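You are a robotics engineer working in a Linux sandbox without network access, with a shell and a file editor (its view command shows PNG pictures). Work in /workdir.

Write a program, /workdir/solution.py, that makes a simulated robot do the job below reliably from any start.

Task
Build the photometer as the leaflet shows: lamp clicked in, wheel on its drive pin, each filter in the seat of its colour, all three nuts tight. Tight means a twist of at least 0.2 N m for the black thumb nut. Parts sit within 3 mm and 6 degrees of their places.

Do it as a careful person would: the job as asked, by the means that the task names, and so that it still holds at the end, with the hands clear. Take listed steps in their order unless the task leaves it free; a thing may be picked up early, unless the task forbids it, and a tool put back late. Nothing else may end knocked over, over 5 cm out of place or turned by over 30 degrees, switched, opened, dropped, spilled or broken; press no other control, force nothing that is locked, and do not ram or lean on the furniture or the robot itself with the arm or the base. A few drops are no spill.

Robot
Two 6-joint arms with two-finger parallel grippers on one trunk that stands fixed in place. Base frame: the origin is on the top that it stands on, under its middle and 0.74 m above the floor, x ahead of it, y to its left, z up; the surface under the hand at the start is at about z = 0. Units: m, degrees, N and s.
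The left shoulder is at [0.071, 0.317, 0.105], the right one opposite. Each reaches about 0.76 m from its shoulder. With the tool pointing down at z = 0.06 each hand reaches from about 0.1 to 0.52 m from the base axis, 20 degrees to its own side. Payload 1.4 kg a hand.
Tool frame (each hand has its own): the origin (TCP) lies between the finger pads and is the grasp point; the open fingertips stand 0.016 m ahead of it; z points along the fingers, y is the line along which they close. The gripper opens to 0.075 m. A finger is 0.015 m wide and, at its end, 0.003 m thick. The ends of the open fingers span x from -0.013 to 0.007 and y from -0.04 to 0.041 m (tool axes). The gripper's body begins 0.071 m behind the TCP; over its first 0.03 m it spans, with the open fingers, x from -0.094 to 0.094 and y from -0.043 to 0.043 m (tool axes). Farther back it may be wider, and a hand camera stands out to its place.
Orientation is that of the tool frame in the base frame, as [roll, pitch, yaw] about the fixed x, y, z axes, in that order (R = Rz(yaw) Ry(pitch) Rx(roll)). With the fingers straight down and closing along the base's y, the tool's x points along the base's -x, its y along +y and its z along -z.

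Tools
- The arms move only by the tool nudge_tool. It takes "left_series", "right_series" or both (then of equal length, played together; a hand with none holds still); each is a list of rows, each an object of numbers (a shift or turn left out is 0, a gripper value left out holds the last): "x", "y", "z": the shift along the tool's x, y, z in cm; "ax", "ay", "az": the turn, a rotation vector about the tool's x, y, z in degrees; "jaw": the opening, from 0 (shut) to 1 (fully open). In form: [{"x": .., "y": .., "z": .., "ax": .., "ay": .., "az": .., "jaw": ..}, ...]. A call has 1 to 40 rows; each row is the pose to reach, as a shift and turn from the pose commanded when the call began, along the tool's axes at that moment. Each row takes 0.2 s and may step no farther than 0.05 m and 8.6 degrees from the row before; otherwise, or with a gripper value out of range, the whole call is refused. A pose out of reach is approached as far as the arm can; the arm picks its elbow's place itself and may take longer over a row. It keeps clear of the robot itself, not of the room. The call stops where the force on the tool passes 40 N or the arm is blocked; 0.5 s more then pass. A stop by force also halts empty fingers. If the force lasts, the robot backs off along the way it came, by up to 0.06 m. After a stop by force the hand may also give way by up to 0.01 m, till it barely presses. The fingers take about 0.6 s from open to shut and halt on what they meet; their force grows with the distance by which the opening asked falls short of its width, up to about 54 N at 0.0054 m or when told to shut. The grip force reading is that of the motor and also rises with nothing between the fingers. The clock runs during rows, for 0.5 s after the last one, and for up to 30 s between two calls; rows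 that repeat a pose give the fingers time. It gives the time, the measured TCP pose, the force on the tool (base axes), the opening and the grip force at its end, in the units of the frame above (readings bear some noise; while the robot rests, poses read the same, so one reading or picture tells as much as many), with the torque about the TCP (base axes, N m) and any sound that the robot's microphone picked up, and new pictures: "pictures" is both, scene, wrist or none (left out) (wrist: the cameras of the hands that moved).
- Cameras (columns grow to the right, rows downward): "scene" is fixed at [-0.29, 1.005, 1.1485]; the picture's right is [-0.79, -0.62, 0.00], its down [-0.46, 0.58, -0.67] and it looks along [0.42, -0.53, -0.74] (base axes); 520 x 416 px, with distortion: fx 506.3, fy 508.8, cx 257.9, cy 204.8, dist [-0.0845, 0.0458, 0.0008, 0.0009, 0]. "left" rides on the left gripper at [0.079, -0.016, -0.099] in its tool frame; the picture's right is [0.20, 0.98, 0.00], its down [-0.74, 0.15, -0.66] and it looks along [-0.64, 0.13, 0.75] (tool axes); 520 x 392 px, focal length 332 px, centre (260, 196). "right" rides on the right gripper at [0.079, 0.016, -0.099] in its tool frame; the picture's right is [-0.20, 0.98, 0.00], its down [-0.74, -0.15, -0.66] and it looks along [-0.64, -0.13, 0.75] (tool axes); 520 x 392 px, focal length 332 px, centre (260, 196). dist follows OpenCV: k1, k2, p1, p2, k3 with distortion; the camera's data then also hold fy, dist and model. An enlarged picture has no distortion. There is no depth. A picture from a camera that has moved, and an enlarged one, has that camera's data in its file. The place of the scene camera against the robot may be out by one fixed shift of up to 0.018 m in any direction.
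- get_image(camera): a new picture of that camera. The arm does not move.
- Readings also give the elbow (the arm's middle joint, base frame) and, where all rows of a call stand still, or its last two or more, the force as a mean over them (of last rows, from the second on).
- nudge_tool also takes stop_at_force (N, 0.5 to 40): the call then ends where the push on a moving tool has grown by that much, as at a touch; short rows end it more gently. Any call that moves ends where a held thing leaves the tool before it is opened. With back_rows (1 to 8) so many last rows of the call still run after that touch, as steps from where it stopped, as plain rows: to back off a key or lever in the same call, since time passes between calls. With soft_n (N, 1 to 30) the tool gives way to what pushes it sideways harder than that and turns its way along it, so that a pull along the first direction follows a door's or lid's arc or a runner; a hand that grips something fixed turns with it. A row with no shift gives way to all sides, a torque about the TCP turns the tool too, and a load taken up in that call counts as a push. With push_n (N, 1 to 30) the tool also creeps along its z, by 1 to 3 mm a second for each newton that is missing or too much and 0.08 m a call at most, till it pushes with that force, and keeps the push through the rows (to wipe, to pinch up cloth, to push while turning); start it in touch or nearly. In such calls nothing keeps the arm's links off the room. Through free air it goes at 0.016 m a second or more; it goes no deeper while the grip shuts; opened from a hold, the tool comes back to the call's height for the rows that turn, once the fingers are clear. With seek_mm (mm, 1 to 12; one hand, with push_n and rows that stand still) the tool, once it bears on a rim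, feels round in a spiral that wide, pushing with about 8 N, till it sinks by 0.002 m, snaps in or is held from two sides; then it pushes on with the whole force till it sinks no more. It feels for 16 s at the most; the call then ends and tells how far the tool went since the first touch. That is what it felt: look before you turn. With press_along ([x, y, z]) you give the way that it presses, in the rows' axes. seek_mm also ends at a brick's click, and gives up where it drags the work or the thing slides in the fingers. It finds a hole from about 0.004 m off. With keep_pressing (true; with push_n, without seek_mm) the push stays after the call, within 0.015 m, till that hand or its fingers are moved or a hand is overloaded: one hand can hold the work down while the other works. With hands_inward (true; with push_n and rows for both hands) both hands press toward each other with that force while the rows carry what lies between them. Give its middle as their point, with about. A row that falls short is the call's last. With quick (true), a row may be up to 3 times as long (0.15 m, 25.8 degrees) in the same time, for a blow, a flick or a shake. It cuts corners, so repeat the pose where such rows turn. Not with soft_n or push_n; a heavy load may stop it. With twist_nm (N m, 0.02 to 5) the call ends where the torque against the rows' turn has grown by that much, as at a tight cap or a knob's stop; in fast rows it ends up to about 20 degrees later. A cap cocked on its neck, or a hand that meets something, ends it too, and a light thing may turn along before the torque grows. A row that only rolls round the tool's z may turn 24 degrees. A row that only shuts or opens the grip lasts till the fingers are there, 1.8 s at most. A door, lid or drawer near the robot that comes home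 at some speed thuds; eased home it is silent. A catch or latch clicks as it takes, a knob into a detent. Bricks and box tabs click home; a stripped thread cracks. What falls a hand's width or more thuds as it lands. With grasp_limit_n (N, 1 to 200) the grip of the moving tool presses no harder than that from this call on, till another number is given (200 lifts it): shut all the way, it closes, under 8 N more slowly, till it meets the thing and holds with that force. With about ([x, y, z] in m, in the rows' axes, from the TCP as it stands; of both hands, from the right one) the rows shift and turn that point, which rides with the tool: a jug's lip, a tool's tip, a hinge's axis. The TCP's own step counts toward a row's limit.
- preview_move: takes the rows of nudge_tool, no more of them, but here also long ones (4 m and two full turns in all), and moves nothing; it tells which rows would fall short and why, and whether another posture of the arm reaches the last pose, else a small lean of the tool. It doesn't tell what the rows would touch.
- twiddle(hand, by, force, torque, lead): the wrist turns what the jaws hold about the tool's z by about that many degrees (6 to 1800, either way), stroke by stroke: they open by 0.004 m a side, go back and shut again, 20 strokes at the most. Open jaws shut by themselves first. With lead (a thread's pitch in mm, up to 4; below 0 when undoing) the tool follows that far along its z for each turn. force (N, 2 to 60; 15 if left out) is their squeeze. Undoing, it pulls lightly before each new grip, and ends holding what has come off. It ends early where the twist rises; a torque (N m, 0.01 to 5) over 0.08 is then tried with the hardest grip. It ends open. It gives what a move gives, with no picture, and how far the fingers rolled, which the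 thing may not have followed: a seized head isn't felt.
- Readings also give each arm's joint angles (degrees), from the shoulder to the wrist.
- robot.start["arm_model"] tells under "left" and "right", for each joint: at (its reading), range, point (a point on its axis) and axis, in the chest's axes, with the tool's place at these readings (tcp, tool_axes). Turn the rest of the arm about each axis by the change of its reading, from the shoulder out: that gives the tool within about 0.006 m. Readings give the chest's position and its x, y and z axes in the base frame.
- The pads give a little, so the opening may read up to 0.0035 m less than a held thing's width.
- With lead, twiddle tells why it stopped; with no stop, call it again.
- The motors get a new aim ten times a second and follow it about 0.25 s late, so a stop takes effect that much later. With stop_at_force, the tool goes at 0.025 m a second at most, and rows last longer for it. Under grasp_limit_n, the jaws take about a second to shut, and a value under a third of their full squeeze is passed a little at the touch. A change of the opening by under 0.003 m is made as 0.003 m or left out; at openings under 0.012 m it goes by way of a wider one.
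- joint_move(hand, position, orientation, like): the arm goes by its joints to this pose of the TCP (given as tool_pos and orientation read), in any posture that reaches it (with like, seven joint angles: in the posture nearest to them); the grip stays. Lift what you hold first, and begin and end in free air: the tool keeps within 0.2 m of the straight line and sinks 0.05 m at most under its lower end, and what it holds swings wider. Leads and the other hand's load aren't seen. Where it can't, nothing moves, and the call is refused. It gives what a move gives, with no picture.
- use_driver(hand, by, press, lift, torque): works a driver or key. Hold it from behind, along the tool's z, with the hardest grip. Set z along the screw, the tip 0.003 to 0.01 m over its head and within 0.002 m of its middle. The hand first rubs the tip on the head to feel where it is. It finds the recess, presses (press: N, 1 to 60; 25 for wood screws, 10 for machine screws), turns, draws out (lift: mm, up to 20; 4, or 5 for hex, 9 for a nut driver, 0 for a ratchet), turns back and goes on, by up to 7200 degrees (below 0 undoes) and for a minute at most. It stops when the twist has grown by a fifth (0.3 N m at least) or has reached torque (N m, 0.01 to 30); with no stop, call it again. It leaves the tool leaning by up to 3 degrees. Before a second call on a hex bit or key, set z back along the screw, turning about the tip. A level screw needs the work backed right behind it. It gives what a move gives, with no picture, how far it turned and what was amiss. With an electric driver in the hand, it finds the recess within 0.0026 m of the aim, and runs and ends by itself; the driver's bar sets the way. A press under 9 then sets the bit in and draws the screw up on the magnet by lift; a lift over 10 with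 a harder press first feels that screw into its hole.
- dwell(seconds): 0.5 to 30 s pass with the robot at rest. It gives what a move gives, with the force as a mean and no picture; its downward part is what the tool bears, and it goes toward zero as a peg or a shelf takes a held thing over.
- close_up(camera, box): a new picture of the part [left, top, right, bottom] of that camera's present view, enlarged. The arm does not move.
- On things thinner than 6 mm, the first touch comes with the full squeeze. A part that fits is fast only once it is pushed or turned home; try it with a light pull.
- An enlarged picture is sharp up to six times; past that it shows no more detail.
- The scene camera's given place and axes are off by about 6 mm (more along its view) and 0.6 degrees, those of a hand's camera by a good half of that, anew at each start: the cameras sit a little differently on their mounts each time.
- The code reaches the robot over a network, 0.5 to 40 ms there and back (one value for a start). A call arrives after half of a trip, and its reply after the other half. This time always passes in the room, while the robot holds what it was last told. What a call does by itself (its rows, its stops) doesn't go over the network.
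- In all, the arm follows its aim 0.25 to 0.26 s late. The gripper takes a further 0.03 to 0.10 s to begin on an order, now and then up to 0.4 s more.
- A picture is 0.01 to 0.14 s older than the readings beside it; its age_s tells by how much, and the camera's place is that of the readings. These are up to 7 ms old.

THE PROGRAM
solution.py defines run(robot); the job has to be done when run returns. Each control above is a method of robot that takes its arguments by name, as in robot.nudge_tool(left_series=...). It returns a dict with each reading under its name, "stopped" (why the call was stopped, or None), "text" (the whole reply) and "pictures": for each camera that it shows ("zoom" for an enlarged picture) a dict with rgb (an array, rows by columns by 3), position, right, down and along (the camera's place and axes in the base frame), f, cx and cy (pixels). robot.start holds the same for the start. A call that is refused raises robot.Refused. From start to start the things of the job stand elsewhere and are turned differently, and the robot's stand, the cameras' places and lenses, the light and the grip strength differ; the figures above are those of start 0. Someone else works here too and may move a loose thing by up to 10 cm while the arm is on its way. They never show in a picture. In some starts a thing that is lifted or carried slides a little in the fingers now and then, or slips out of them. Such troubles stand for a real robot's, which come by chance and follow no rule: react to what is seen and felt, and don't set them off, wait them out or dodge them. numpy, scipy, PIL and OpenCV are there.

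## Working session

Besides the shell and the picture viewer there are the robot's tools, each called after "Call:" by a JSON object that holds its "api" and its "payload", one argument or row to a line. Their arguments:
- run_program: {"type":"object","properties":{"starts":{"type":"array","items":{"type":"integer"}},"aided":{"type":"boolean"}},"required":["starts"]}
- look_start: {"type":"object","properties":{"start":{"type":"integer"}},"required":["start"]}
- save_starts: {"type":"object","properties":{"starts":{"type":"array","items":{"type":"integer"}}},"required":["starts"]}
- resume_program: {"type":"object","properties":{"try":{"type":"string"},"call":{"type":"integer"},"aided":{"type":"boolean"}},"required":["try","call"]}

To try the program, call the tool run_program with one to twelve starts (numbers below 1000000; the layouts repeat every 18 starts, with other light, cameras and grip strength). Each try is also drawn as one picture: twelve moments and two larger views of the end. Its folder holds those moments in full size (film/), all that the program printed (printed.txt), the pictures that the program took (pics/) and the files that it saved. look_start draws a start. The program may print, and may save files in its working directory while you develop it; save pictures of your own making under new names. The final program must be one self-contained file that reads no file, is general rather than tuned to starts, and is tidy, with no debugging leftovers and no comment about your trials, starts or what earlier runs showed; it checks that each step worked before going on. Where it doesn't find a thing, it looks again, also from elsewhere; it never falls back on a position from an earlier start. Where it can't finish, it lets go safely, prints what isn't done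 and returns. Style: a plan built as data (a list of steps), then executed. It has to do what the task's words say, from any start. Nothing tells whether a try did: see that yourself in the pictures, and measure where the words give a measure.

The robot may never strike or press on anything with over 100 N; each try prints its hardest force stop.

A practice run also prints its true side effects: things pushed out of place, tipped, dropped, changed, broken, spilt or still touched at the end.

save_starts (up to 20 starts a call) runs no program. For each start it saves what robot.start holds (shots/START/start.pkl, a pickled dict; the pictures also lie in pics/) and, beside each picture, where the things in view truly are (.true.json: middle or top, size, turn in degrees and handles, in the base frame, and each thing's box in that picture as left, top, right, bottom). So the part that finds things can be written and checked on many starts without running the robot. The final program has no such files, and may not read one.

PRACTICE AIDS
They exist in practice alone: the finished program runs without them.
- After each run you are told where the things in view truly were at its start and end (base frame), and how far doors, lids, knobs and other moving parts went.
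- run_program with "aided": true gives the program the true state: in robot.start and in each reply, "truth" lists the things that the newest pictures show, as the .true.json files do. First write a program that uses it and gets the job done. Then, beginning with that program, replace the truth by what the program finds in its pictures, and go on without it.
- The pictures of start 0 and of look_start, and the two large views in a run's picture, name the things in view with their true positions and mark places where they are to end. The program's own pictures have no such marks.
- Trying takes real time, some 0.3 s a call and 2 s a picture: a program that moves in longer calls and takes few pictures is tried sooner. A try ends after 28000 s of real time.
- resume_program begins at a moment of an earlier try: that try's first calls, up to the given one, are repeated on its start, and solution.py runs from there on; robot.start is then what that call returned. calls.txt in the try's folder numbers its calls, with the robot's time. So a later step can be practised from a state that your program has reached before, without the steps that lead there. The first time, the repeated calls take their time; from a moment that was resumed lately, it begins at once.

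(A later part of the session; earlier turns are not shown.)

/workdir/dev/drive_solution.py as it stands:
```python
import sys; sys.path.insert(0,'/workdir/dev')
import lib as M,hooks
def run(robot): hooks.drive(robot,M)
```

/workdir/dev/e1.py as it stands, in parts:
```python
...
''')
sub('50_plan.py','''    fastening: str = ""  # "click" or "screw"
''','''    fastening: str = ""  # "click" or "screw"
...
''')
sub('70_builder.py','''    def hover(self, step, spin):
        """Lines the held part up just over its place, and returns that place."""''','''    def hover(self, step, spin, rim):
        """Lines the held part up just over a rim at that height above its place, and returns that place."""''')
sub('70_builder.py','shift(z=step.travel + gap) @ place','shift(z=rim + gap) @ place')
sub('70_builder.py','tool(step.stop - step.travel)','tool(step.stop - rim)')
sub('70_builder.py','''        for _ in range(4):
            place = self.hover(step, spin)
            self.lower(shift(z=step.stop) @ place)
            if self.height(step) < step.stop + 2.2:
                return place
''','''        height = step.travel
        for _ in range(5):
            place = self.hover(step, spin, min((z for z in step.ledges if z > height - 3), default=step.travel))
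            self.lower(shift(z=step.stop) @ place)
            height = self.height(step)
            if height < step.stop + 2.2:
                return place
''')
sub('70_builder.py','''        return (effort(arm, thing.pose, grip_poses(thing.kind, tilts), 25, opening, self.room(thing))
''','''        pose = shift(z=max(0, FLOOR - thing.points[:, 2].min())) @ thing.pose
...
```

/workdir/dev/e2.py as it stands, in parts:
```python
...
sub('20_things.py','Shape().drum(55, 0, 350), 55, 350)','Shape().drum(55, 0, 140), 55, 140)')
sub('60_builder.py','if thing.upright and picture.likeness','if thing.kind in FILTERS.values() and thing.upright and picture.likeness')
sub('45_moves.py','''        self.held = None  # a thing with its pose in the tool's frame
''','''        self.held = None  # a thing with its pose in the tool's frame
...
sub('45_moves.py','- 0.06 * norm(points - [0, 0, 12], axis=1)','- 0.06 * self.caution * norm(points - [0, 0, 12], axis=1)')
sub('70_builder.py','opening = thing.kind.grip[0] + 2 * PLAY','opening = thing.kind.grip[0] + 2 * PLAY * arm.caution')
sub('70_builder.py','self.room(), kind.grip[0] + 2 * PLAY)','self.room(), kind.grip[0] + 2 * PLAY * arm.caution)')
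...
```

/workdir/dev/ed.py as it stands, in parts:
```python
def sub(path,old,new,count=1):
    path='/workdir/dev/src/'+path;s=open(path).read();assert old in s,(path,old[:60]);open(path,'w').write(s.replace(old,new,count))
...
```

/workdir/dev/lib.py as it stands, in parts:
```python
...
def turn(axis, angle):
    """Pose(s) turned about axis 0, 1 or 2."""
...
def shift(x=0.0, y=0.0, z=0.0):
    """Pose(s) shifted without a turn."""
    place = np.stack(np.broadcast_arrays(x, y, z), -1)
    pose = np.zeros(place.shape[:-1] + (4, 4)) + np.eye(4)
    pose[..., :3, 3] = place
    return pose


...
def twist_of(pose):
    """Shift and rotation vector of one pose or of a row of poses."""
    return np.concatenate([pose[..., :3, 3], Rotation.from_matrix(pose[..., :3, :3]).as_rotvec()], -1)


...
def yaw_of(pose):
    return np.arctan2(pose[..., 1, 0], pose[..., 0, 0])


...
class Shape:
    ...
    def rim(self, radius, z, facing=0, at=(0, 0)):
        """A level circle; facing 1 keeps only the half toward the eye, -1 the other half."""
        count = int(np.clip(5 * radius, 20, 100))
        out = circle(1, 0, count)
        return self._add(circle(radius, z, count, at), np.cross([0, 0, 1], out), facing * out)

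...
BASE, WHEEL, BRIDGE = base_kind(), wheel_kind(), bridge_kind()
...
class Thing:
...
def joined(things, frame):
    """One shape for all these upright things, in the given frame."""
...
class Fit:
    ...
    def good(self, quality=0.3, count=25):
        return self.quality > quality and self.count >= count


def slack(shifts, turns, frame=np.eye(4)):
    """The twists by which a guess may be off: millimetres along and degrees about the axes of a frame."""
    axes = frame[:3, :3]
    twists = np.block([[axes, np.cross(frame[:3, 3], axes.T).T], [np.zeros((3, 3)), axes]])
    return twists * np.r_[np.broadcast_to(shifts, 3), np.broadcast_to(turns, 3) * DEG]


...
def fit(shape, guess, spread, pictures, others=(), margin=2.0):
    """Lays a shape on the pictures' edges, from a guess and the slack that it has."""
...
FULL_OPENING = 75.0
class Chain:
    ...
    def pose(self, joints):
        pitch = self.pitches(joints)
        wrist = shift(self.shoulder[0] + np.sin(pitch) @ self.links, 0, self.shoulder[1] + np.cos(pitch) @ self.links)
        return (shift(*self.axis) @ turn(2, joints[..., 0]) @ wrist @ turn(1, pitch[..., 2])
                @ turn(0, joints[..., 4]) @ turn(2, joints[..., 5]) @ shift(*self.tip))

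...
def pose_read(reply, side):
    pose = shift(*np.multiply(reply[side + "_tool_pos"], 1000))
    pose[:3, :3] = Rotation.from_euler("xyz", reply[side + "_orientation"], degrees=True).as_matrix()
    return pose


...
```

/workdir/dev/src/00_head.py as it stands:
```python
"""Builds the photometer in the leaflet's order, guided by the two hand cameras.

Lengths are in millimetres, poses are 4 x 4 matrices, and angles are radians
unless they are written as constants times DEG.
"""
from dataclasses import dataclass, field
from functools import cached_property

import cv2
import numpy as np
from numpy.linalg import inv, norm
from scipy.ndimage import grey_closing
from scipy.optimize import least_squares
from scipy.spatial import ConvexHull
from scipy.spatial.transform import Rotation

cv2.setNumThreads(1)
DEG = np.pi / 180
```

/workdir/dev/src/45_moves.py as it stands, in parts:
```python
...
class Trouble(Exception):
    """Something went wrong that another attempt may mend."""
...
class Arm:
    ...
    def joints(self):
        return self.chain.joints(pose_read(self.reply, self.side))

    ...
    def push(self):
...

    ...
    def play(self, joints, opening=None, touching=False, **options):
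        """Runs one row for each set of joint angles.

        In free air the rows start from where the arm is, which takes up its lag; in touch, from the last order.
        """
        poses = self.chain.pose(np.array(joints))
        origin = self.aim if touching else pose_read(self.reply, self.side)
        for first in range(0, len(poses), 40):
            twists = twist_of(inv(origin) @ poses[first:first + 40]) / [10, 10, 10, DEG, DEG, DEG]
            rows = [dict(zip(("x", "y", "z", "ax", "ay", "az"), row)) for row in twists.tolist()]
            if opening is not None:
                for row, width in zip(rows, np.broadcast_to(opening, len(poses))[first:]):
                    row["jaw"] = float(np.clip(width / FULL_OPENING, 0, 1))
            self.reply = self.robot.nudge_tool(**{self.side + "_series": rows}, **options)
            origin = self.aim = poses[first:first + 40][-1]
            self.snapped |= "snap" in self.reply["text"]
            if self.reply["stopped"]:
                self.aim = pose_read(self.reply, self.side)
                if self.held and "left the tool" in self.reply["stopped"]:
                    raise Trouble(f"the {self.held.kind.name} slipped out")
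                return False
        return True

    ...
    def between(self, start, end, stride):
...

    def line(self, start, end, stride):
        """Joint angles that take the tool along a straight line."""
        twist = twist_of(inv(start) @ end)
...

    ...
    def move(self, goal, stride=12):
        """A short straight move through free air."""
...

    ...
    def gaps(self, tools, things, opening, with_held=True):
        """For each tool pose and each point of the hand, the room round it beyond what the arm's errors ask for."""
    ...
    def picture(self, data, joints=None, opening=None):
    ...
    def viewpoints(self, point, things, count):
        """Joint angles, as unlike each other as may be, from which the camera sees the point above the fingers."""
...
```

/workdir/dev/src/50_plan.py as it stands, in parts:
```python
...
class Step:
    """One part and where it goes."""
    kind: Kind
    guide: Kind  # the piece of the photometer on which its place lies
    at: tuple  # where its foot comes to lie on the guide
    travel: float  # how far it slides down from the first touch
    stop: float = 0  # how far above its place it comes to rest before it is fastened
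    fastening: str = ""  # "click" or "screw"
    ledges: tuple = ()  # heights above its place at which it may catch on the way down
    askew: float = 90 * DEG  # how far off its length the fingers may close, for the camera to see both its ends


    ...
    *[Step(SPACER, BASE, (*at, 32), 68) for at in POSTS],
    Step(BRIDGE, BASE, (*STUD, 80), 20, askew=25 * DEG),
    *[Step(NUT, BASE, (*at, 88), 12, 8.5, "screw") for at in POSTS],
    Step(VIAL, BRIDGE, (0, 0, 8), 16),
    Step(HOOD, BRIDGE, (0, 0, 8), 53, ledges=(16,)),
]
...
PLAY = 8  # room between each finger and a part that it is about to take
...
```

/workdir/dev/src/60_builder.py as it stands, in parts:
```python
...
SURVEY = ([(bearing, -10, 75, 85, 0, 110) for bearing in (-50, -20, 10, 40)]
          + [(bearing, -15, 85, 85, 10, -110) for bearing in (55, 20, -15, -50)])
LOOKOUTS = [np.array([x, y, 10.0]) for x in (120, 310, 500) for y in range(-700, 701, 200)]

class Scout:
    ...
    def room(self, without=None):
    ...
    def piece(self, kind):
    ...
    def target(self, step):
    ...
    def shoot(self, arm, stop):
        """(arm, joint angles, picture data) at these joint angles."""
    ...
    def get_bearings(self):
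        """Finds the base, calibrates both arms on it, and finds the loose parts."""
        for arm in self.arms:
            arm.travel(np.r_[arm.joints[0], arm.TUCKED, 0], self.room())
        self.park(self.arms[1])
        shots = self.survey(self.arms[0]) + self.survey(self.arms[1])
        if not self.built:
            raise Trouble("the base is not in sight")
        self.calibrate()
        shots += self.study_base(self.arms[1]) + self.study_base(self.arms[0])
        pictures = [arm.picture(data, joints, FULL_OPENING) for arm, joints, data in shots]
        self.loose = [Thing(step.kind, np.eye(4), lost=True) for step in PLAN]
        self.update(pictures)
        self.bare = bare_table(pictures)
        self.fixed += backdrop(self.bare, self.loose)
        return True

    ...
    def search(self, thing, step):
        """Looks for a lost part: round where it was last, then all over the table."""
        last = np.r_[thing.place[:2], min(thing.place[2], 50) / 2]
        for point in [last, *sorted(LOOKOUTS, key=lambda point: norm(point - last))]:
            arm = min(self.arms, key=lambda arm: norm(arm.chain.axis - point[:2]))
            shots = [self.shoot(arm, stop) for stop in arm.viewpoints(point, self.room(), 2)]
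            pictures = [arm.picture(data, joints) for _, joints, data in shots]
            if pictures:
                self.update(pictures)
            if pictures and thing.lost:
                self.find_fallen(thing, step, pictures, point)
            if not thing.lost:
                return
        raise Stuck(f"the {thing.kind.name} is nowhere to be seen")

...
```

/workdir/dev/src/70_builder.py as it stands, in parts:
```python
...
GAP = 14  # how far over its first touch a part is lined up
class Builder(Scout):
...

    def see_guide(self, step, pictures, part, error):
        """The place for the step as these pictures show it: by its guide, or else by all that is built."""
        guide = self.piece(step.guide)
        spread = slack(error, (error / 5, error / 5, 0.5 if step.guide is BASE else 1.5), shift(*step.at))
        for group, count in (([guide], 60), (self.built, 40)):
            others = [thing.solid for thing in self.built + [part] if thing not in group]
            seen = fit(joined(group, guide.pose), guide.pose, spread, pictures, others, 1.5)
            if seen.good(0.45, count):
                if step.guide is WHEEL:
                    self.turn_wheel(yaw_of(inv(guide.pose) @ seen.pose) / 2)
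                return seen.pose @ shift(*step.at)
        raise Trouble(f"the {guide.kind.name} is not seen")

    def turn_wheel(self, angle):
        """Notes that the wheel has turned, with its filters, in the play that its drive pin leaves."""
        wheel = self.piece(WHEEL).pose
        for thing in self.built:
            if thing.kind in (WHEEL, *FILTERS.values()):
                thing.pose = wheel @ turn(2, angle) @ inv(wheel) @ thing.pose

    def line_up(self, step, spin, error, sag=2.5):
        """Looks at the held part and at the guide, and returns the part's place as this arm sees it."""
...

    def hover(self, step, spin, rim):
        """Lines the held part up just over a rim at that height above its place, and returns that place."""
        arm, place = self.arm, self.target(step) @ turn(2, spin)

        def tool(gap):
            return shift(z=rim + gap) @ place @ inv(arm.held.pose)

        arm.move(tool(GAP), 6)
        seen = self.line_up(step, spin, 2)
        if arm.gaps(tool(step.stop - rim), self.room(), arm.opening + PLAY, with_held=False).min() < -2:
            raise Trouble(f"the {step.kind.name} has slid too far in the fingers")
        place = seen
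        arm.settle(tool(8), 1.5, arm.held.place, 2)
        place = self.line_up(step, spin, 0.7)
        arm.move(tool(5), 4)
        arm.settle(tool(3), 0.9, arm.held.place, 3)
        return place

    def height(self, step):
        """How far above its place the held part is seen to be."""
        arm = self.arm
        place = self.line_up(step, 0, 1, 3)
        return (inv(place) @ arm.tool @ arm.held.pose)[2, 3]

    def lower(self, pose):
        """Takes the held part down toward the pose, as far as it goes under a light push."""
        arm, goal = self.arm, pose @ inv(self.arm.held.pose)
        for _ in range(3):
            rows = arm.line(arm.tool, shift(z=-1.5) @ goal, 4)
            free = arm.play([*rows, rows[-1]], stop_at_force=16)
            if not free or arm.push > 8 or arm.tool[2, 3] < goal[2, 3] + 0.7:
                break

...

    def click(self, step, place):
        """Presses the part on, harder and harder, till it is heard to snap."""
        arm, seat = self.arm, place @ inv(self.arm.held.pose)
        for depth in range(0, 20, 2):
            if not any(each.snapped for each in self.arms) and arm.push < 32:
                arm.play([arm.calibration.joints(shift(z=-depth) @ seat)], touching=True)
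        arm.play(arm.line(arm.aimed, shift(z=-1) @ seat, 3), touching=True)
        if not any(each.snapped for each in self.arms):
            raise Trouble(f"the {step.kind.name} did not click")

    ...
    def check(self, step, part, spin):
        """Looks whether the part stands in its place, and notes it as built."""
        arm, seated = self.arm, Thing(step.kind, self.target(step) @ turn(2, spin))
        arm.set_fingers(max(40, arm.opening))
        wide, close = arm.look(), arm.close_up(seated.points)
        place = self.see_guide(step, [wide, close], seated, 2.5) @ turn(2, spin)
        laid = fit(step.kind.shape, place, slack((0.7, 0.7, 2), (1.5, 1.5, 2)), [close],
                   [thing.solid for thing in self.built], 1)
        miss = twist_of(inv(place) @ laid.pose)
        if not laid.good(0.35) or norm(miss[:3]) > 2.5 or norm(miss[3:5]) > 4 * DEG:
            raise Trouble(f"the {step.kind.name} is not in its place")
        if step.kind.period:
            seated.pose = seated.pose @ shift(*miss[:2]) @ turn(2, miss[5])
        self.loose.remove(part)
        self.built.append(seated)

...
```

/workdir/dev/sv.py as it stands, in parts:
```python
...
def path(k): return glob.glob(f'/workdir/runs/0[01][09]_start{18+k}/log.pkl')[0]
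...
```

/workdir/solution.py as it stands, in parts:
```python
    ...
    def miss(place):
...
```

```bash
cd /workdir; cat solution.py; cat dev/st.py dev/ins.py dev/off.py dev/mont.py dev/refit.py
```

```text
import sys;sys.path.insert(0,'/workdir/dev')
import lib as M,hooks,pickle
from lib import *
def run(robot):
    r=hooks.Dev(robot,M,False);b,_=hooks.load(r,M,'027_start41/ck/14_0.pkl');step=PLAN[14]
    thing,carry=b.choose(step);b.take(thing,carry);arm=b.arm;spin=carry.spin
    arm.convey(shift(z=step.travel+GAP)@b.target(step)@turn(2,spin),b.room())
    rng=np.random.default_rng(1);P0=shift(z=32)@b.target(step)@turn(2,spin);log=[]
    play0=arm.play
    def play(joints,*a,**k):
        q0=arm.joints;ok=play0(joints,*a,**k);log.append((q0,np.array(joints),arm.joints,np.r_[arm.reply['right_wrist_force'],arm.reply['right_ft_torque']],k));return ok
    arm.play=play
    def miss(place):
        T=arm.tool@arm.held.pose;return np.r_[T[:2,3]-place[:2,3],yaw_of(inv(place)@T)/DEG]
    res={}
    for k in range(36):
        place=P0@shift(*rng.normal(0,1,2));tool=lambda g:shift(z=g)@place@inv(arm.held.pose);n0=r.n;S='ABC'[k%3]
        arm.move(shift(*rng.normal(0,1.5,2))@tool(14),6)
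        if S=='A':
            arm.settle(tool(8),1.5,arm.held.place,2);arm.move(tool(5),4);arm.settle(tool(3),.9,arm.held.place,3)
        elif S=='B':
            for g in(10,7,4): arm.move(tool(g),4)
        else:
            for g in(11,8,5.5,3): arm.move(tool(g),1)
        m0=miss(place);rows=arm.line(arm.tool,tool(-4),4);arm.play([*rows,rows[-1]],stop_at_force=16)
        res.setdefault(S,[]).append(np.r_[m0,miss(place),r.n-n0])
    for S,v in res.items():
        v=np.array(v);print(S,'mean',np.round(v.mean(0),2).tolist(),'sd',np.round(v.std(0),2).tolist(),'rms',round(float(np.sqrt((v[:,3:5]**2).sum(1).mean())),2))
    pickle.dump((log,arm.chain),open('log.pkl','wb'))
import sys,re,collections,numpy as np,glob
Q=collections.defaultdict(list)
for d in sys.argv[1:]:
  for f in glob.glob(f'/workdir/runs/{d}*/log.txt'):
    step=None;line=f.split('/')[-2];n=0
    for l in open(f):
        if l.startswith('STEP'): 
            if step is not None: line+=f' {i}:{n}'
            i=l.split()[1];step=' '.join(l.split()[3:]).split()[-1];n=0
        if 'lower<' in l and 'stop_at' in l and not prev: n+=1
        if l.startswith('#'): prev='lower<' in l
        m=re.match(r'\s+fit\d+ (\w+) (.+?) q([-\d.]+) n(\d+)',l)
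        if m and step: Q[step,m[1],m[2].split()[-1]].append((float(m[3]),int(m[4])))
    print(line+f' {i}:{n}')
for k,v in Q.items():
    if k[1]=='measure' and k[2]!=k[0]: continue
    v=np.array(v);print(*k,len(v),'q',np.percentile(v[:,0],[0,10,50]).round(2),'n',np.percentile(v[:,1],[0,50]).astype(int))
"""insertion summary: ins.py run step"""
import sys,re
for run in sys.argv[2:]:
    L=open(f'/workdir/runs/{run}/log.txt').read().split('\n');on=False;print('==',run);buf=[]
    def fl(l): return re.sub(r'\s+',' ',re.sub(r"\{'stop_at.*?\}",'',l))[:118]
    for i,l in enumerate(L):
        if l.startswith('STEP'): on=l.split()[1]==sys.argv[1]
        if on and ('lower<insert' in l) and 'lower<insert' not in L[i-1]:
            pre=[x for x in L[max(0,i-9):i] if 'fit' in x][-2:];j=i
            while 'lower<' in L[j]: j+=1
            for x in pre+[L[i-1]]+L[i:j]+L[j:j+2]: print(fl(x))
            print()
"""offline builder from a checkpoint"""
import sys;sys.path.insert(0,'/workdir/dev')
import lib as M,hooks,pickle,numpy as np,time
from lib import *
class R: pass
def builder(path):
    r=R();r.start=pickle.load(open('/workdir/runs/'+path,'rb'))['start'];return hooks.load(r,M,path)[0]
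import sys
from PIL import Image
def mont(files,out,cols=3,scale=1.0):
    ims=[Image.open(f).convert('RGB') if isinstance(f,str) else Image.fromarray(f) for f in files]
    w=max(i.size[0] for i in ims); h=max(i.size[1] for i in ims)
    cols=min(cols,len(ims)); rows=(len(ims)+cols-1)//cols
    W=Image.new('RGB',(w*cols,h*rows))
    for k,i in enumerate(ims): W.paste(i,((k%cols)*w,(k//cols)*h))
    if scale!=1: W=W.resize((int(W.size[0]*scale),int(W.size[1]*scale)),Image.LANCZOS)
    W.save(out)
if __name__=='__main__': mont(sys.argv[3:],sys.argv[1],int(sys.argv[2]))
import sys;sys.path.insert(0,'/workdir/dev')
import lib as M,pickle,cv2,numpy as np,hooks
from lib import *
K=hooks.names(M)
def load(run,k):
    name,guess,spread,pics,others,margin=pickle.load(open(f'/workdir/runs/{run}/ov/{k}.pkl','rb'));P=[]
    for eye,tool,blocks,grey,d in pics:
        h=Shape();h.blocks=blocks;P.append(Picture(dict(d,rgb=cv2.imdecode(d['rgb'],1)),eye,(h,tool),grey))
    return name,guess,spread,P,[(K[n].shape,p) for n,p in others if n],margin
def draw(p,shape,pose,others=(),margin=1,scale=1):
    im=cv2.resize(p.data['rgb'],None,fx=scale,fy=scale,interpolation=cv2.INTER_CUBIC)
    for x,y in (Outline(p,shape,pose,others,margin).pixels+.5)*scale-.5: cv2.circle(im,(int(round(x)),int(round(y))),1,(255,0,255),-1)
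    return im
def refit(run,k,shape=None):
    name,guess,spread,P,others,margin=load(run,k);shape=shape or K[name].shape
    F=fit(shape,guess,spread,P,others,margin);d=twist_of(inv(guess)@F.pose);d[:3]=F.pose[:3,3]-guess[:3,3];d[3:]/=DEG
    print(run,k,name,f'q{F.quality:.2f} n{F.count}',F.pose[:3,3],d);return F,[draw(p,shape,F.pose,others,margin) for p in P]
```

```bash
cd /workdir/dev; cp -r src src_v2; cat > /tmp/e.py <<'EOF'
import sys;sys.path.insert(0,'/workdir/dev')
from ed import *
B='70_builder.py'
between(B,'    def see_guide(','    def turn_wheel(','''    def see_guide(self, step, pictures, part, error):
        """The place for the step as these pictures show it: by all that is built, and then by its guide alone."""
        guide = self.piece(step.guide)
        spread = slack(error, (error / 5, error / 5, 0.5), shift(*step.at))
        seen = fit(joined(self.built, guide.pose), guide.pose, spread, pictures, [part.solid], 1.5)
        if not seen.good(0.45, 40):
            raise Trouble(f"the {guide.kind.name} is not seen")
        if step.guide is not BASE:
            others = [thing.solid for thing in self.built + [part] if thing is not guide]
            alone = fit(guide.kind.shape, seen.pose, slack(0.7, (0.2, 0.2, 1.5)), pictures, others, 1.5)
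            if alone.good(0.6, 50):
                if step.guide is WHEEL:
                    self.turn_wheel(yaw_of(inv(seen.pose) @ alone.pose))
                seen = alone
        return seen.pose @ shift(*step.at)

''')
between(B,'    def hover(','    def height(','''    def hover(self, step, spin):
        """Brings the held part down in stages to just over its first touch, lining it up. Returns its place."""
        arm, place = self.arm, self.target(step) @ turn(2, spin)

        def tool(gap):
            return shift(z=step.travel + gap) @ place @ inv(arm.held.pose)

        arm.move(tool(GAP), 6)
        seen = self.line_up(step, spin, 2)
        if arm.gaps(tool(step.stop - step.travel), self.room(), arm.opening + PLAY, with_held=False).min() < -2:
            raise Trouble(f"the {step.kind.name} has slid too far in the fingers")
        place = seen
        arm.move(tool(10), 4)
        place = self.line_up(step, spin, 0.7)
        arm.move(tool(7), 4)
        arm.move(tool(4), 4)
        return place

''')
between(B,'    def lower(','    def click(','''    def lower(self, pose, ledge=0):
        """Takes the held part down toward the pose, as far as it goes under a light push."""
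        arm, goal = self.arm, pose @ inv(self.arm.held.pose)
        for stage in [ledge + 7, ledge + 4] * (ledge > 0) + [-1.5] * 3:
            height = arm.tool[2, 3] - goal[2, 3]
            if height > stage + 2:
                above = shift(z=max(stage + 1, height - 3)) @ goal
                rows = [*arm.line(arm.tool, above, 4), *arm.line(above, shift(z=stage) @ goal, 4)]
                if not arm.play([*rows, rows[-1]], stop_at_force=16) or arm.push > 8:
                    break

    def wiggle(self, pose):
        """Circles the held part round the pose, pressing lightly, so that it slips off a ledge."""
        count = np.arange(24)
        radius, angle = np.minimum(0.5 * (count + 1), 0.7 * count[::-1]).clip(max=2.5), count * np.pi / 4
        parts = (shift(radius * np.cos(angle), radius * np.sin(angle), -7) @ pose
                 @ turn(2, radius * 0.5 * DEG * np.sin(2 * angle / 3)))
        self.arm.play(self.arm.calibration.joints(parts @ inv(self.arm.held.pose)), touching=True)

    def insert(self, step, spin):
        """Lowers the part, and lines it up afresh as long as it stays on a rim. Returns its place."""
        for _ in range(5):
            place = self.hover(step, spin)
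            self.lower(shift(z=step.stop) @ place, step.ledge)
            height = self.height(step)
            for _ in range(3):
                if step.ledge and 1.2 < height < step.ledge + 3:
                    self.wiggle(shift(z=height) @ place)
                    self.lower(place)
                    height = self.height(step)
            if height < step.stop + 2.2:
                return place
        raise Trouble(f"the {step.kind.name} does not go in")

''')
sub(B,'''        if not laid.good(0.35) or norm(miss[:3]) > 2.5 or norm(miss[3:5]) > 4 * DEG:
''','''        tilt = norm(miss[3:5])
        if not laid.good(0.35) or norm(miss[:3]) > 2.5 or tilt > 4 * DEG or miss[2] + step.kind.radius * tilt > 3:
''')
P='50_plan.py'
sub(P,'    ledges: tuple = ()  # heights above its place at which it may catch on the way down','    ledge: float = 0  # how far above its place it may catch on the way down')
sub(P,'20, askew=25 * DEG)','20, ledge=6, askew=25 * DEG)')
sub(P,'ledges=(16,)','ledge=16')
M='45_moves.py'
between(M,'        poses = self.chain.pose(np.array(joints))\n        origin','            self.reply = self.robot.nudge_tool','''        origin = self.aim if touching else pose_read(self.reply, self.side)
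        lead = self.between(self.chain.joints(origin), joints[0], 46)[:-1]
        poses = self.chain.pose(np.array([*lead, *joints]))
        for first in range(0, len(poses), 40):
            twists = twist_of(inv(origin) @ poses[first:first + 40]) / [10, 10, 10, DEG, DEG, DEG]
            rows = [dict(zip(("x", "y", "z", "ax", "ay", "az"), row)) for row in twists.tolist()]
            if opening is not None:
                widths = np.pad(np.broadcast_to(opening, len(joints)), (len(lead), 0), "edge")
                for row, width in zip(rows, widths[first:]):
                    row["jaw"] = float(np.clip(width / FULL_OPENING, 0, 1))
''')
S='60_builder.py'
sub(S,'(55, 20, -15, -50)])','(55, 20, -15, -50, -85)])')
sub(S,'for x in (120, 310, 500) for y in range(-700, 701, 200)]','for x in (60, 210, 360, 510) for y in range(-700, 701, 200)]')
sub(S,'Thing(step.kind, np.eye(4), lost=True)','Thing(step.kind, self.piece(BASE).pose, lost=True)')
sub(S,'''            shots = [self.shoot(arm, stop) for stop in arm.viewpoints(point, self.room(), 2)]
            pictures = [arm.picture(data, joints) for _, joints, data in shots]
''','''            pictures = []
            for stop in arm.viewpoints(point, self.room(), 2):
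                with suppress(Trouble):
                    pictures.append(arm.picture(self.shoot(arm, stop)[2]))
''')
sub('00_head.py','from dataclasses','from contextlib import suppress\nfrom dataclasses')
EOF
python /tmp/e.py && sh build.sh && python -c "import lib" && cp drive_solution.py ../solution.py; cat t14.py | head -40; cat t10.py | head -30
```

```text
from t12 import *
from multiprocessing import Pool
def one(k):
    cv2.setNumThreads(1)
    st,S,base,things=scene(k);t=time.time();P=pics(S);P=[p for p,s in zip(P,S) if s['ok']>=2 or True]
    F=find_things(LOOSE,P,[Thing(BASE,base)]);line=f'{k} {time.time()-t:.0f}s n={len(F)} min {min(f.score for f in F):.2f}'
    for f in F:
        d=min([norm(f.place[:2]-T[:2,3]) for kk,T in things if kk is f.kind]+[999])
        if (d>10 and not(f.kind is NUT and f.score>.5)) or f.score<.5: line+=f' | {f.kind.name} {f.place.round()} s{f.score:.2f} d{d:.0f}'
    pickle.dump([(v[0],v[1].kind.name,v[1].place) for kind in (VIAL,DIFFUSER,SPACER,FILTERS['white']) for v in votes(kind,P,2.)],open(f'/tmp/votes{k}.pkl','wb'))
    return line+str([kk.name for kk in set(LOOSE) if sum(f.kind is kk for f in F)<LOOSE.count(kk)])
for l in Pool(2).imap(one,[1,2,3,4,5,6,7,10,12,13,14,15,16,17]): print(l)
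from t1 import *
CAL=pickle.load(open('survcal.pkl','rb'))
BY=[200,-100,50,200,0,-100,250,0,-300,-100,-200,200,-100,300,-100,0,200,200]
KN={'brass lamp plug':PLUG,'white lamp diffuser':DIFFUSER,'spacer tube':SPACER,'blue vial bridge':BRIDGE,'black thumb nut':NUT,'filter wheel':WHEEL,'brown standard vial':VIAL,'black sensor hood':HOOD,**{c+' colour filter':k for c,k in FILTERS.items()}}
def scene(k):
    st,S,T=load(k);base,err=CAL[k];C={h:Calibration(st,h) for h in err}
    for h in C: C[h].set(err[h])
    for s in S:
        c=C[s['h']];s['q']=c.chain.joints(pose_read(s['o'],s['h']));tool=c.tool(s['q']);s['pic']=Picture(s['pics'][0],tool@c.camera,(hand_shape(75),tool));s['ok']=len(c.base_views)
    G=base@inv(shift(285 if k in(6,7) else 335,BY[k])@turn(2,-90*DEG))
    things=[(KN[t['name']],G@shift(1000*t['centre'][0],1000*t['centre'][1],1000*t['foot_top_z'][0])@turn(2,t['yaw']*DEG)) for t in T if t['name'] in KN]
    return st,S,base,things
if __name__=='__main__':
  D=[]
  for k in range(18):
    st,S,base,things=scene(k)
    for s in S:
        pic=s['pic'];rgb=pic.rgb[:280:4,::4].reshape(-1,3)
        for kind,W in things+[(BASE,base)]:
            if not pic.shows(carried(W,np.array([[0,0,kind.height/2.]])),margin=15)[0]: continue
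            F=fit(kind.shape,W,slack((6,6,1),(.3,.3,3)),[pic])
            if not F.good(.45,30): continue
            for name,P in kind.patches:
                P=carried(F.pose,P);P=P[pic.shows(P,[(kind.shape,F.pose@shift(0,0,-1.5))])]
                if len(P)>2: D.append(dict(k=k,h=s['h'],kind=kind.name,name=name,c=np.median(sample(pic.rgb,pic.project(P)[None])[0],0),d=norm(pic.eye[:3,3]-W[:3,3]),q=F.quality,off=norm(F.pose[:2,3]-W[:2,3])))
    for h in('left','right'):
        A=np.vstack([s['pic'].rgb[:250:4,::4].reshape(-1,3) for s in S if s['h']==h]);sat=(A.max(1)-A.min(1))/A.max(1);A=A[(sat<.3)&(A.mean(1)>70)&(A.max(1)<240)]
        g=np.median(A/A.mean(1,keepdims=True),0)*np.median(A.mean(1))
        for d in D:
            if d['k']==k and d['h']==h: d['g']=g
```

Call:
{"api": "run_program", "payload": {
  "starts": [64,60,49,36,39,43]
}}

```text
start 64: the program ran to its end; ended at 870 s after 586 calls; force stops 0; side effects: none; picture: runs/030_start64/film.png
truly, at the start (base frame, m): white lamp diffuser middle [0.308, -0.434, 0.011], turned -67.0 degrees; filter wheel middle [0.422, 0.063, 0.01], turned -70.0 degrees; red colour filter middle [0.171, -0.061, 0.012], turned -97.0 degrees; orange colour filter middle [0.125, -0.006, 0.012], turned -97.0 degrees; yellow colour filter middle [0.183, 0.038, 0.012], turned -97.0 degrees; green colour filter middle [0.114, -0.105, 0.012], turned -97.0 degrees; teal colour filter middle [0.131, 0.044, 0.012], turned -97.0 degrees; blue colour filter middle [0.165, -0.111, 0.012], turned -97.0 degrees; purple colour filter middle [0.12, -0.056, 0.012], turned -97.0 degrees; white colour filter middle [0.177, -0.012, 0.012], turned -97.0 degrees; spacer tube middle [0.327, -0.48,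 0.028], turned -67.0 degrees; spacer tube middle [0.347, -0.526, 0.028], turned -67.0 degrees; blue vial bridge middle [0.477, -0.443, 0.012], turned 24.0 degrees; brown standard vial middle [0.044, -0.457, 0.027], turned 15.0 degrees; black sensor hood middle [0.32, 0.245, 0.031], turned 125.0 degrees; brass lamp plug middle [0.24, -0.409, 0.012], turned -67.0 degrees
truly, at the end (base frame, m): white lamp diffuser middle [0.334, -0.217, 0.044], turned 144.0 degrees; filter wheel middle [0.335, -0.17, 0.066], turned -92.0 degrees; red colour filter middle [0.334, -0.218, 0.068], turned 83.0 degrees; orange colour filter middle [0.368, -0.205, 0.068], turned -49.0 degrees; yellow colour filter middle [0.383, -0.172, 0.068], turned -98.0 degrees; green colour filter middle [0.37, -0.137, 0.068], turned -98.0 degrees; teal colour filter middle [0.337, -0.123, 0.068], turned -98.0 degrees; blue colour filter middle [0.302, -0.136, 0.068], turned -118.0 degrees; purple colour filter middle [0.287, -0.169, 0.068], turned -67.0 degrees; white colour filter middle [0.3, -0.203, 0.068], turned -96.0 degrees; spacer tube middle [0.269, -0.218, 0.056], turned 44.0 degrees; spacer tube middle [0.4, -0.218, 0.056], turned -30.0 degrees; blue vial bridge middle [0.527, -0.399, 0.012], turned 33.0 degrees; brown standard vial middle [0.044, -0.457, 0.027], turned 15.0 degrees; black sensor hood middle [0.32, 0.245, 0.031], turned 125.0 degrees; black thumb nut middle [0.349, -0.426, 0.012], turned -26.0 degrees
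[13.0 call 535 lose<look_round<take<attempt] Trying again: the spacer is not where it was.
[14.0 call 582 convey<attempt] Trying again: no way is clear.
[14.1 call 582 convey<set_down<attempt] Trying again: no way is clear.
[14.2 call 582 convey<set_down<attempt] Trying again: no way is clear.
[14.3 call 582 convey<set_down<attempt] Trying again: no way is clear.
[14.4 call 582 convey<set_down<attempt] Trying again: no way is clear.
[14.5 call 582 convey<set_down<attempt] Trying again: no way is clear.
[14.6 call 582 convey<set_down<attempt] Trying again: no way is clear.
[14.7 call 582 convey<set_down<attempt] Trying again: no way is clear.
[14.8 call 582 convey<set_down<attempt] Trying again: no way is clear.
[14.9 call 582 convey<set_down<attempt] Trying again: no way is clear.
[14.10 call 582 convey<set_down<attempt] Trying again: no way is clear.
[14.11 call 582 convey<set_down<attempt] Trying again: no way is clear.
Stopped, because too many attempts have failed. Not put in: bridge, thumb nut, thumb nut, vial, hood.
While withdrawing: no way is clear.
t=870 wall=1338 calls=586

start 60: the program ran to its end; ended at 1698 s after 1027 calls; force stops 0; side effects: none; picture: runs/030_start60/film.png
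truly, at the start (base frame, m): white lamp diffuser middle [0.281, -0.053, 0.011], turned -118.0 degrees; filter wheel middle [0.449, 0.474, 0.01], turned -5.0 degrees; red colour filter middle [0.15, 0.489, 0.012], turned -117.0 degrees; orange colour filter middle [0.127, 0.558, 0.012], turned -117.0 degrees; yellow colour filter middle [0.196, 0.578, 0.012], turned -117.0 degrees; green colour filter middle [0.081, 0.469, 0.012], turned -117.0 degrees; teal colour filter middle [0.15, 0.602, 0.012], turned -117.0 degrees; blue colour filter middle [0.128, 0.445, 0.012], turned -117.0 degrees; purple colour filter middle [0.104, 0.513, 0.012], turned -117.0 degrees; white colour filter middle [0.173, 0.534, 0.012], turned -117.0 degrees; spacer tube middle [0.257, -0.097, 0.028], turned -118.0 degrees; spacer tube middle [0.233, -0.141, 0.028], turned -118.0 degrees; blue vial bridge middle [0.441, 0.105, 0.012], turned -176.0 degrees; brown standard vial middle [0.082, 0.147, 0.027], turned 159.0 degrees; black sensor hood middle [0.364, 0.6, 0.031], turned -105.0 degrees; black thumb nut middle [0.235, -0.028, 0.012], turned -118.0 degrees
truly, at the end (base frame, m): filter wheel middle [0.285, 0.28, 0.066], turned -92.0 degrees; orange colour filter middle [0.318, 0.246, 0.068], turned 160.0 degrees; green colour filter middle [0.319, 0.313, 0.068], turned 130.0 degrees; teal colour filter middle [0.286, 0.328, 0.068], turned -168.0 degrees; blue colour filter middle [0.252, 0.315, 0.068], turned 170.0 degrees; purple colour filter middle [0.236, 0.282, 0.068], turned -128.0 degrees; white colour filter middle [0.25, 0.248, 0.068], turned -147.0 degrees; spacer tube middle [0.351, 0.232, 0.056], turned -35.0 degrees; spacer tube middle [0.218, 0.232, 0.056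], turned -29.0 degrees; blue vial bridge middle [0.286, 0.232, 0.092], turned 89.0 degrees; brown standard vial middle [0.285, 0.233, 0.114], turned 178.0 degrees; black sensor hood middle [0.302, -0.066, 0.033], turned -108.0 degrees; black thumb nut middle [0.285, 0.28, 0.084], turned -148.0 degrees; black thumb nut middle [0.219, 0.232, 0.096], turned -89.0 degrees; black thumb nut middle [0.351, 0.232, 0.096], turned -36.0 degrees; steel parts tray middle [0.139, 0.523, 0.006], turned -117.0 degrees
[12.0 call 521 play<run<convey<attempt] Trying again: the spacer slipped out.
[18.0 call 812 play<run<convey<attempt] Trying again: the hood slipped out.
[18.1 call 1026 search<attempt] Stopped, because the hood is nowhere to be seen. Not put in: hood.
t=1698 wall=2567 calls=1027

start 49: the program ran to its end; ended at 1410 s after 859 calls; force stops 0; side effects: none; picture: runs/030_start49/film.png
truly, at the start (base frame, m): white lamp diffuser middle [0.206, 0.059, 0.011], turned -66.0 degrees; filter wheel middle [0.475, 0.738, 0.01], turned 97.0 degrees; red colour filter middle [0.323, 0.569, 0.012], turned -86.0 degrees; orange colour filter middle [0.268, 0.616, 0.012], turned -86.0 degrees; yellow colour filter middle [0.317, 0.669, 0.012], turned -86.0 degrees; green colour filter middle [0.274, 0.516, 0.012], turned -86.0 degrees; teal colour filter middle [0.265, 0.666, 0.012], turned -86.0 degrees; blue colour filter middle [0.326, 0.519, 0.012], turned -86.0 degrees; purple colour filter middle [0.271, 0.566, 0.012], turned -86.0 degrees; white colour filter middle [0.32, 0.619, 0.012], turned -86.0 degrees; spacer tube middle [0.227, 0.013, 0.028], turned -66.0 degrees; spacer tube middle [0.247, -0.032, 0.028], turned -66.0 degrees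; blue vial bridge middle [0.49, 0.183, 0.012], turned -177.0 degrees; brown standard vial middle [0.516, -0.139, 0.027], turned 115.0 degrees; black sensor hood middle [0.124, 0.456, 0.031], turned 146.0 degrees; brass lamp plug middle [0.138, 0.083, 0.012], turned -66.0 degrees
truly, at the end (base frame, m): filter wheel middle [0.335, 0.33, 0.066], turned -90.0 degrees; orange colour filter middle [0.368, 0.296, 0.068], turned -106.0 degrees; yellow colour filter middle [0.382, 0.33, 0.068], turned 154.0 degrees; green colour filter middle [0.368, 0.363, 0.068], turned -96.0 degrees; teal colour filter middle [0.334, 0.377, 0.068], turned -116.0 degrees; blue colour filter middle [0.301, 0.363, 0.068], turned -85.0 degrees; purple colour filter middle [0.287, 0.329, 0.068], turned -55.0 degrees; white colour filter middle [0.301, 0.296, 0.068], turned -79.0 degrees; spacer tube middle [0.269, 0.282, 0.056], turned -36.0 degrees; spacer tube middle [0.401, 0.282, 0.056], turned -34.0 degrees; blue vial bridge middle [0.335, 0.283, 0.092], turned 90.0 degrees; black sensor hood middle [0.334, 0.283, 0.119], turned 47.0 degrees; black thumb nut middle [0.269, 0.282, 0.096], turned -17.0 degrees; black thumb nut middle [0.401, 0.282, 0.096], turned -15.0 degrees; black thumb nut middle [0.335, 0.33, 0.084], turned 124.0 degrees; steel parts tray middle [0.295, 0.593, 0.006], turned -86.0 degrees
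[11.0 call 505 lose<look_closely<take<attempt] Trying again: the white filter is not where it was.
The photometer is built.
t=1410 wall=2423 calls=859

start 36: the program ran to its end; ended at 1318 s after 852 calls; force stops 0; side effects: none; picture: runs/030_start36/film.png
truly, at the start (base frame, m): white lamp diffuser middle [0.372, -0.059, 0.011], turned -126.0 degrees; filter wheel middle [0.441, 0.468, 0.01], turned -36.0 degrees; red colour filter middle [0.238, 0.467, 0.012], turned -74.0 degrees; orange colour filter middle [0.174, 0.5, 0.012], turned -74.0 degrees; yellow colour filter middle [0.21, 0.563, 0.012], turned -74.0 degrees; green colour filter middle [0.202, 0.404, 0.012], turned -74.0 degrees; teal colour filter middle [0.16, 0.548, 0.012], turned -74.0 degrees; blue colour filter middle [0.252, 0.419, 0.012], turned -74.0 degrees; purple colour filter middle [0.188, 0.452, 0.012], turned -74.0 degrees; white colour filter middle [0.224, 0.515, 0.012], turned -74.0 degrees; spacer tube middle [0.343, -0.1, 0.028], turned -126.0 degrees; spacer tube middle [0.314, -0.14, 0.028], turned -126.0 degrees; blue vial bridge middle [0.463, -0.283, 0.012], turned 89.0 degrees; brown standard vial middle [0.5, -0.063, 0.027], turned -14.0 degrees; black sensor hood middle [0.361, 0.668, 0.031], turned 41.0 degrees; brass lamp plug middle [0.359, 0.012, 0.012], turned -126.0 degrees
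truly, at the end (base frame, m): filter wheel middle [0.336, 0.23, 0.066], turned -93.0 degrees; orange colour filter middle [0.368, 0.195, 0.068], turned 164.0 degrees; yellow colour filter middle [0.383, 0.228, 0.068], turned -95.0 degrees; green colour filter middle [0.372, 0.262, 0.068], turned 84.0 degrees; blue colour filter middle [0.303, 0.266, 0.068], turned -67.0 degrees; purple colour filter middle [0.288, 0.232, 0.068], turned -67.0 degrees; spacer tube middle [0.269, 0.183, 0.056], turned 25.0 degrees; blue vial bridge middle [0.335, 0.183, 0.092], turned 90.0 degrees; black sensor hood middle [0.335, 0.184, 0.119], turned -39.0 degrees; black thumb nut middle [0.335, 0.23, 0.084], turned -119.0 degrees; black thumb nut middle [0.269, 0.182, 0.096], turned -166.0 degrees; black thumb nut middle [0.401, 0.182, 0.096], turned -28.0 degrees; steel parts tray middle [0.206, 0.483, 0.006], turned -74.0 degrees; photometer base middle [0.335, 0.2, 0.05], turned -90.0 degrees
The photometer is built.
t=1318 wall=2314 calls=852

start 39: the program ran to its end; ended at 1284 s after 841 calls; force stops 0; side effects: none; picture: runs/030_start39/film.png
truly, at the start (base frame, m): white lamp diffuser middle [0.191, -0.03, 0.011], turned -88.0 degrees; filter wheel middle [0.443, 0.45, 0.01], turned -35.0 degrees; red colour filter middle [0.287, 0.474, 0.012], turned -85.0 degrees; orange colour filter middle [0.231, 0.52, 0.012], turned -85.0 degrees; yellow colour filter middle [0.279, 0.574, 0.012], turned -85.0 degrees; green colour filter middle [0.239, 0.42, 0.012], turned -85.0 degrees; teal colour filter middle [0.227, 0.57, 0.012], turned -85.0 degrees; blue colour filter middle [0.291, 0.424, 0.012], turned -85.0 degrees; purple colour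 filter middle [0.235, 0.47, 0.012], turned -85.0 degrees; white colour filter middle [0.283, 0.524, 0.012], turned -85.0 degrees; spacer tube middle [0.193, -0.08, 0.028], turned -88.0 degrees; spacer tube middle [0.195, -0.13, 0.028], turned -88.0 degrees; blue vial bridge middle [0.541, -0.021, 0.012], turned 110.0 degrees; brown standard vial middle [0.407, -0.213, 0.027], turned -144.0 degrees; black sensor hood middle [0.49, 0.622, 0.031], turned -27.0 degrees; brass lamp plug middle [0.138, 0.018, 0.012], turned -88.0 degrees
truly, at the end (base frame, m): white lamp diffuser middle [0.336, 0.183, 0.044], turned 131.0 degrees; filter wheel middle [0.335, 0.23, 0.066], turned -91.0 degrees; yellow colour filter middle [0.382, 0.229, 0.068], turned -96.0 degrees; green colour filter middle [0.369, 0.263, 0.068], turned 84.0 degrees; teal colour filter middle [0.335, 0.277, 0.068], turned -157.0 degrees; blue colour filter middle [0.301, 0.264, 0.068], turned -78.0 degrees; purple colour filter middle [0.286, 0.231, 0.068], turned -57.0 degrees; spacer tube middle [0.269, 0.183, 0.056], turned -41.0 degrees; spacer tube middle [0.401, 0.182, 0.056], turned -29.0 degrees; blue vial bridge middle [0.335, 0.183, 0.092], turned 90.0 degrees; black sensor hood middle [0.334, 0.183, 0.119], turned -85.0 degrees; black thumb nut middle [0.335, 0.23, 0.084], turned 22.0 degrees; black thumb nut middle [0.269, 0.182, 0.096], turned -54.0 degrees; black thumb nut middle [0.401, 0.182, 0.096], turned -39.0 degrees; steel parts tray middle [0.259, 0.497, 0.006], turned -85.0 degrees; photometer base middle [0.335, 0.2, 0.05], turned -90.0 degrees
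[4.0 call 301 lose<look_closely<take<attempt] Trying again: the red filter is not where it was.
The photometer is built.
t=1284 wall=2187 calls=841

start 43: the program ran to its end; ended at 1381 s after 850 calls; force stops 0; side effects: none; picture: runs/030_start43/film.png
truly, at the start (base frame, m): white lamp diffuser middle [0.281, -0.233, 0.011], turned -67.0 degrees; filter wheel middle [0.419, 0.363, 0.01], turned -79.0 degrees; red colour filter middle [0.224, 0.236, 0.012], turned -100.0 degrees; orange colour filter middle [0.181, 0.294, 0.012], turned -100.0 degrees; yellow colour filter middle [0.241, 0.334, 0.012], turned -100.0 degrees; green colour filter middle [0.164, 0.195, 0.012], turned -100.0 degrees; teal colour filter middle [0.19, 0.343, 0.012], turned -100.0 degrees; blue colour filter middle [0.216, 0.186, 0.012], turned -100.0 degrees; purple colour filter middle [0.173, 0.244, 0.012], turned -100.0 degrees; white colour filter middle [0.232, 0.285, 0.012], turned -100.0 degrees; spacer tube middle [0.3, -0.279, 0.028], turned -67.0 degrees; spacer tube middle [0.32, -0.325, 0.028], turned -67.0 degrees; blue vial bridge middle [0.439, 0.014, 0.012], turned 23.0 degrees; brown standard vial middle [0.404, -0.113, 0.027], turned -6.0 degrees; black sensor hood middle [0.162, 0.438, 0.031], turned 1.0 degrees; brass lamp plug middle [0.213, -0.207, 0.012], turned -67.0 degrees
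truly, at the end (base frame, m): filter wheel middle [0.286, 0.03, 0.066], turned -89.0 degrees; orange colour filter middle [0.32, -0.003, 0.068], turned 32.0 degrees; yellow colour filter middle [0.333, 0.031, 0.068], turned -97.0 degrees; green colour filter middle [0.319, 0.064, 0.068], turned 112.0 degrees; teal colour filter middle [0.285, 0.077, 0.068], turned -58.0 degrees; blue colour filter middle [0.251, 0.063, 0.068], turned -118.0 degrees; purple colour filter middle [0.238, 0.029, 0.068], turned 51.0 degrees; blue vial bridge middle [0.284, -0.017, 0.092], turned -91.0 degrees; black sensor hood middle [0.284, -0.016, 0.119], turned -138.0 degrees; black thumb nut middle [0.285, 0.03, 0.084], turned -137.0 degrees; black thumb nut middle [0.219, -0.018, 0.096], turned -16.0 degrees; black thumb nut middle [0.351, -0.018, 0.096], turned 4.0 degrees; steel parts tray middle [0.267, -0.266, 0.006], turned -67.0 degrees; steel parts tray middle [0.203, 0.265, 0.006], turned -100.0 degrees
[14.0 call 579 play<run<convey<attempt] Trying again: the bridge slipped out.
The photometer is built.
t=1381 wall=2442 calls=850
```

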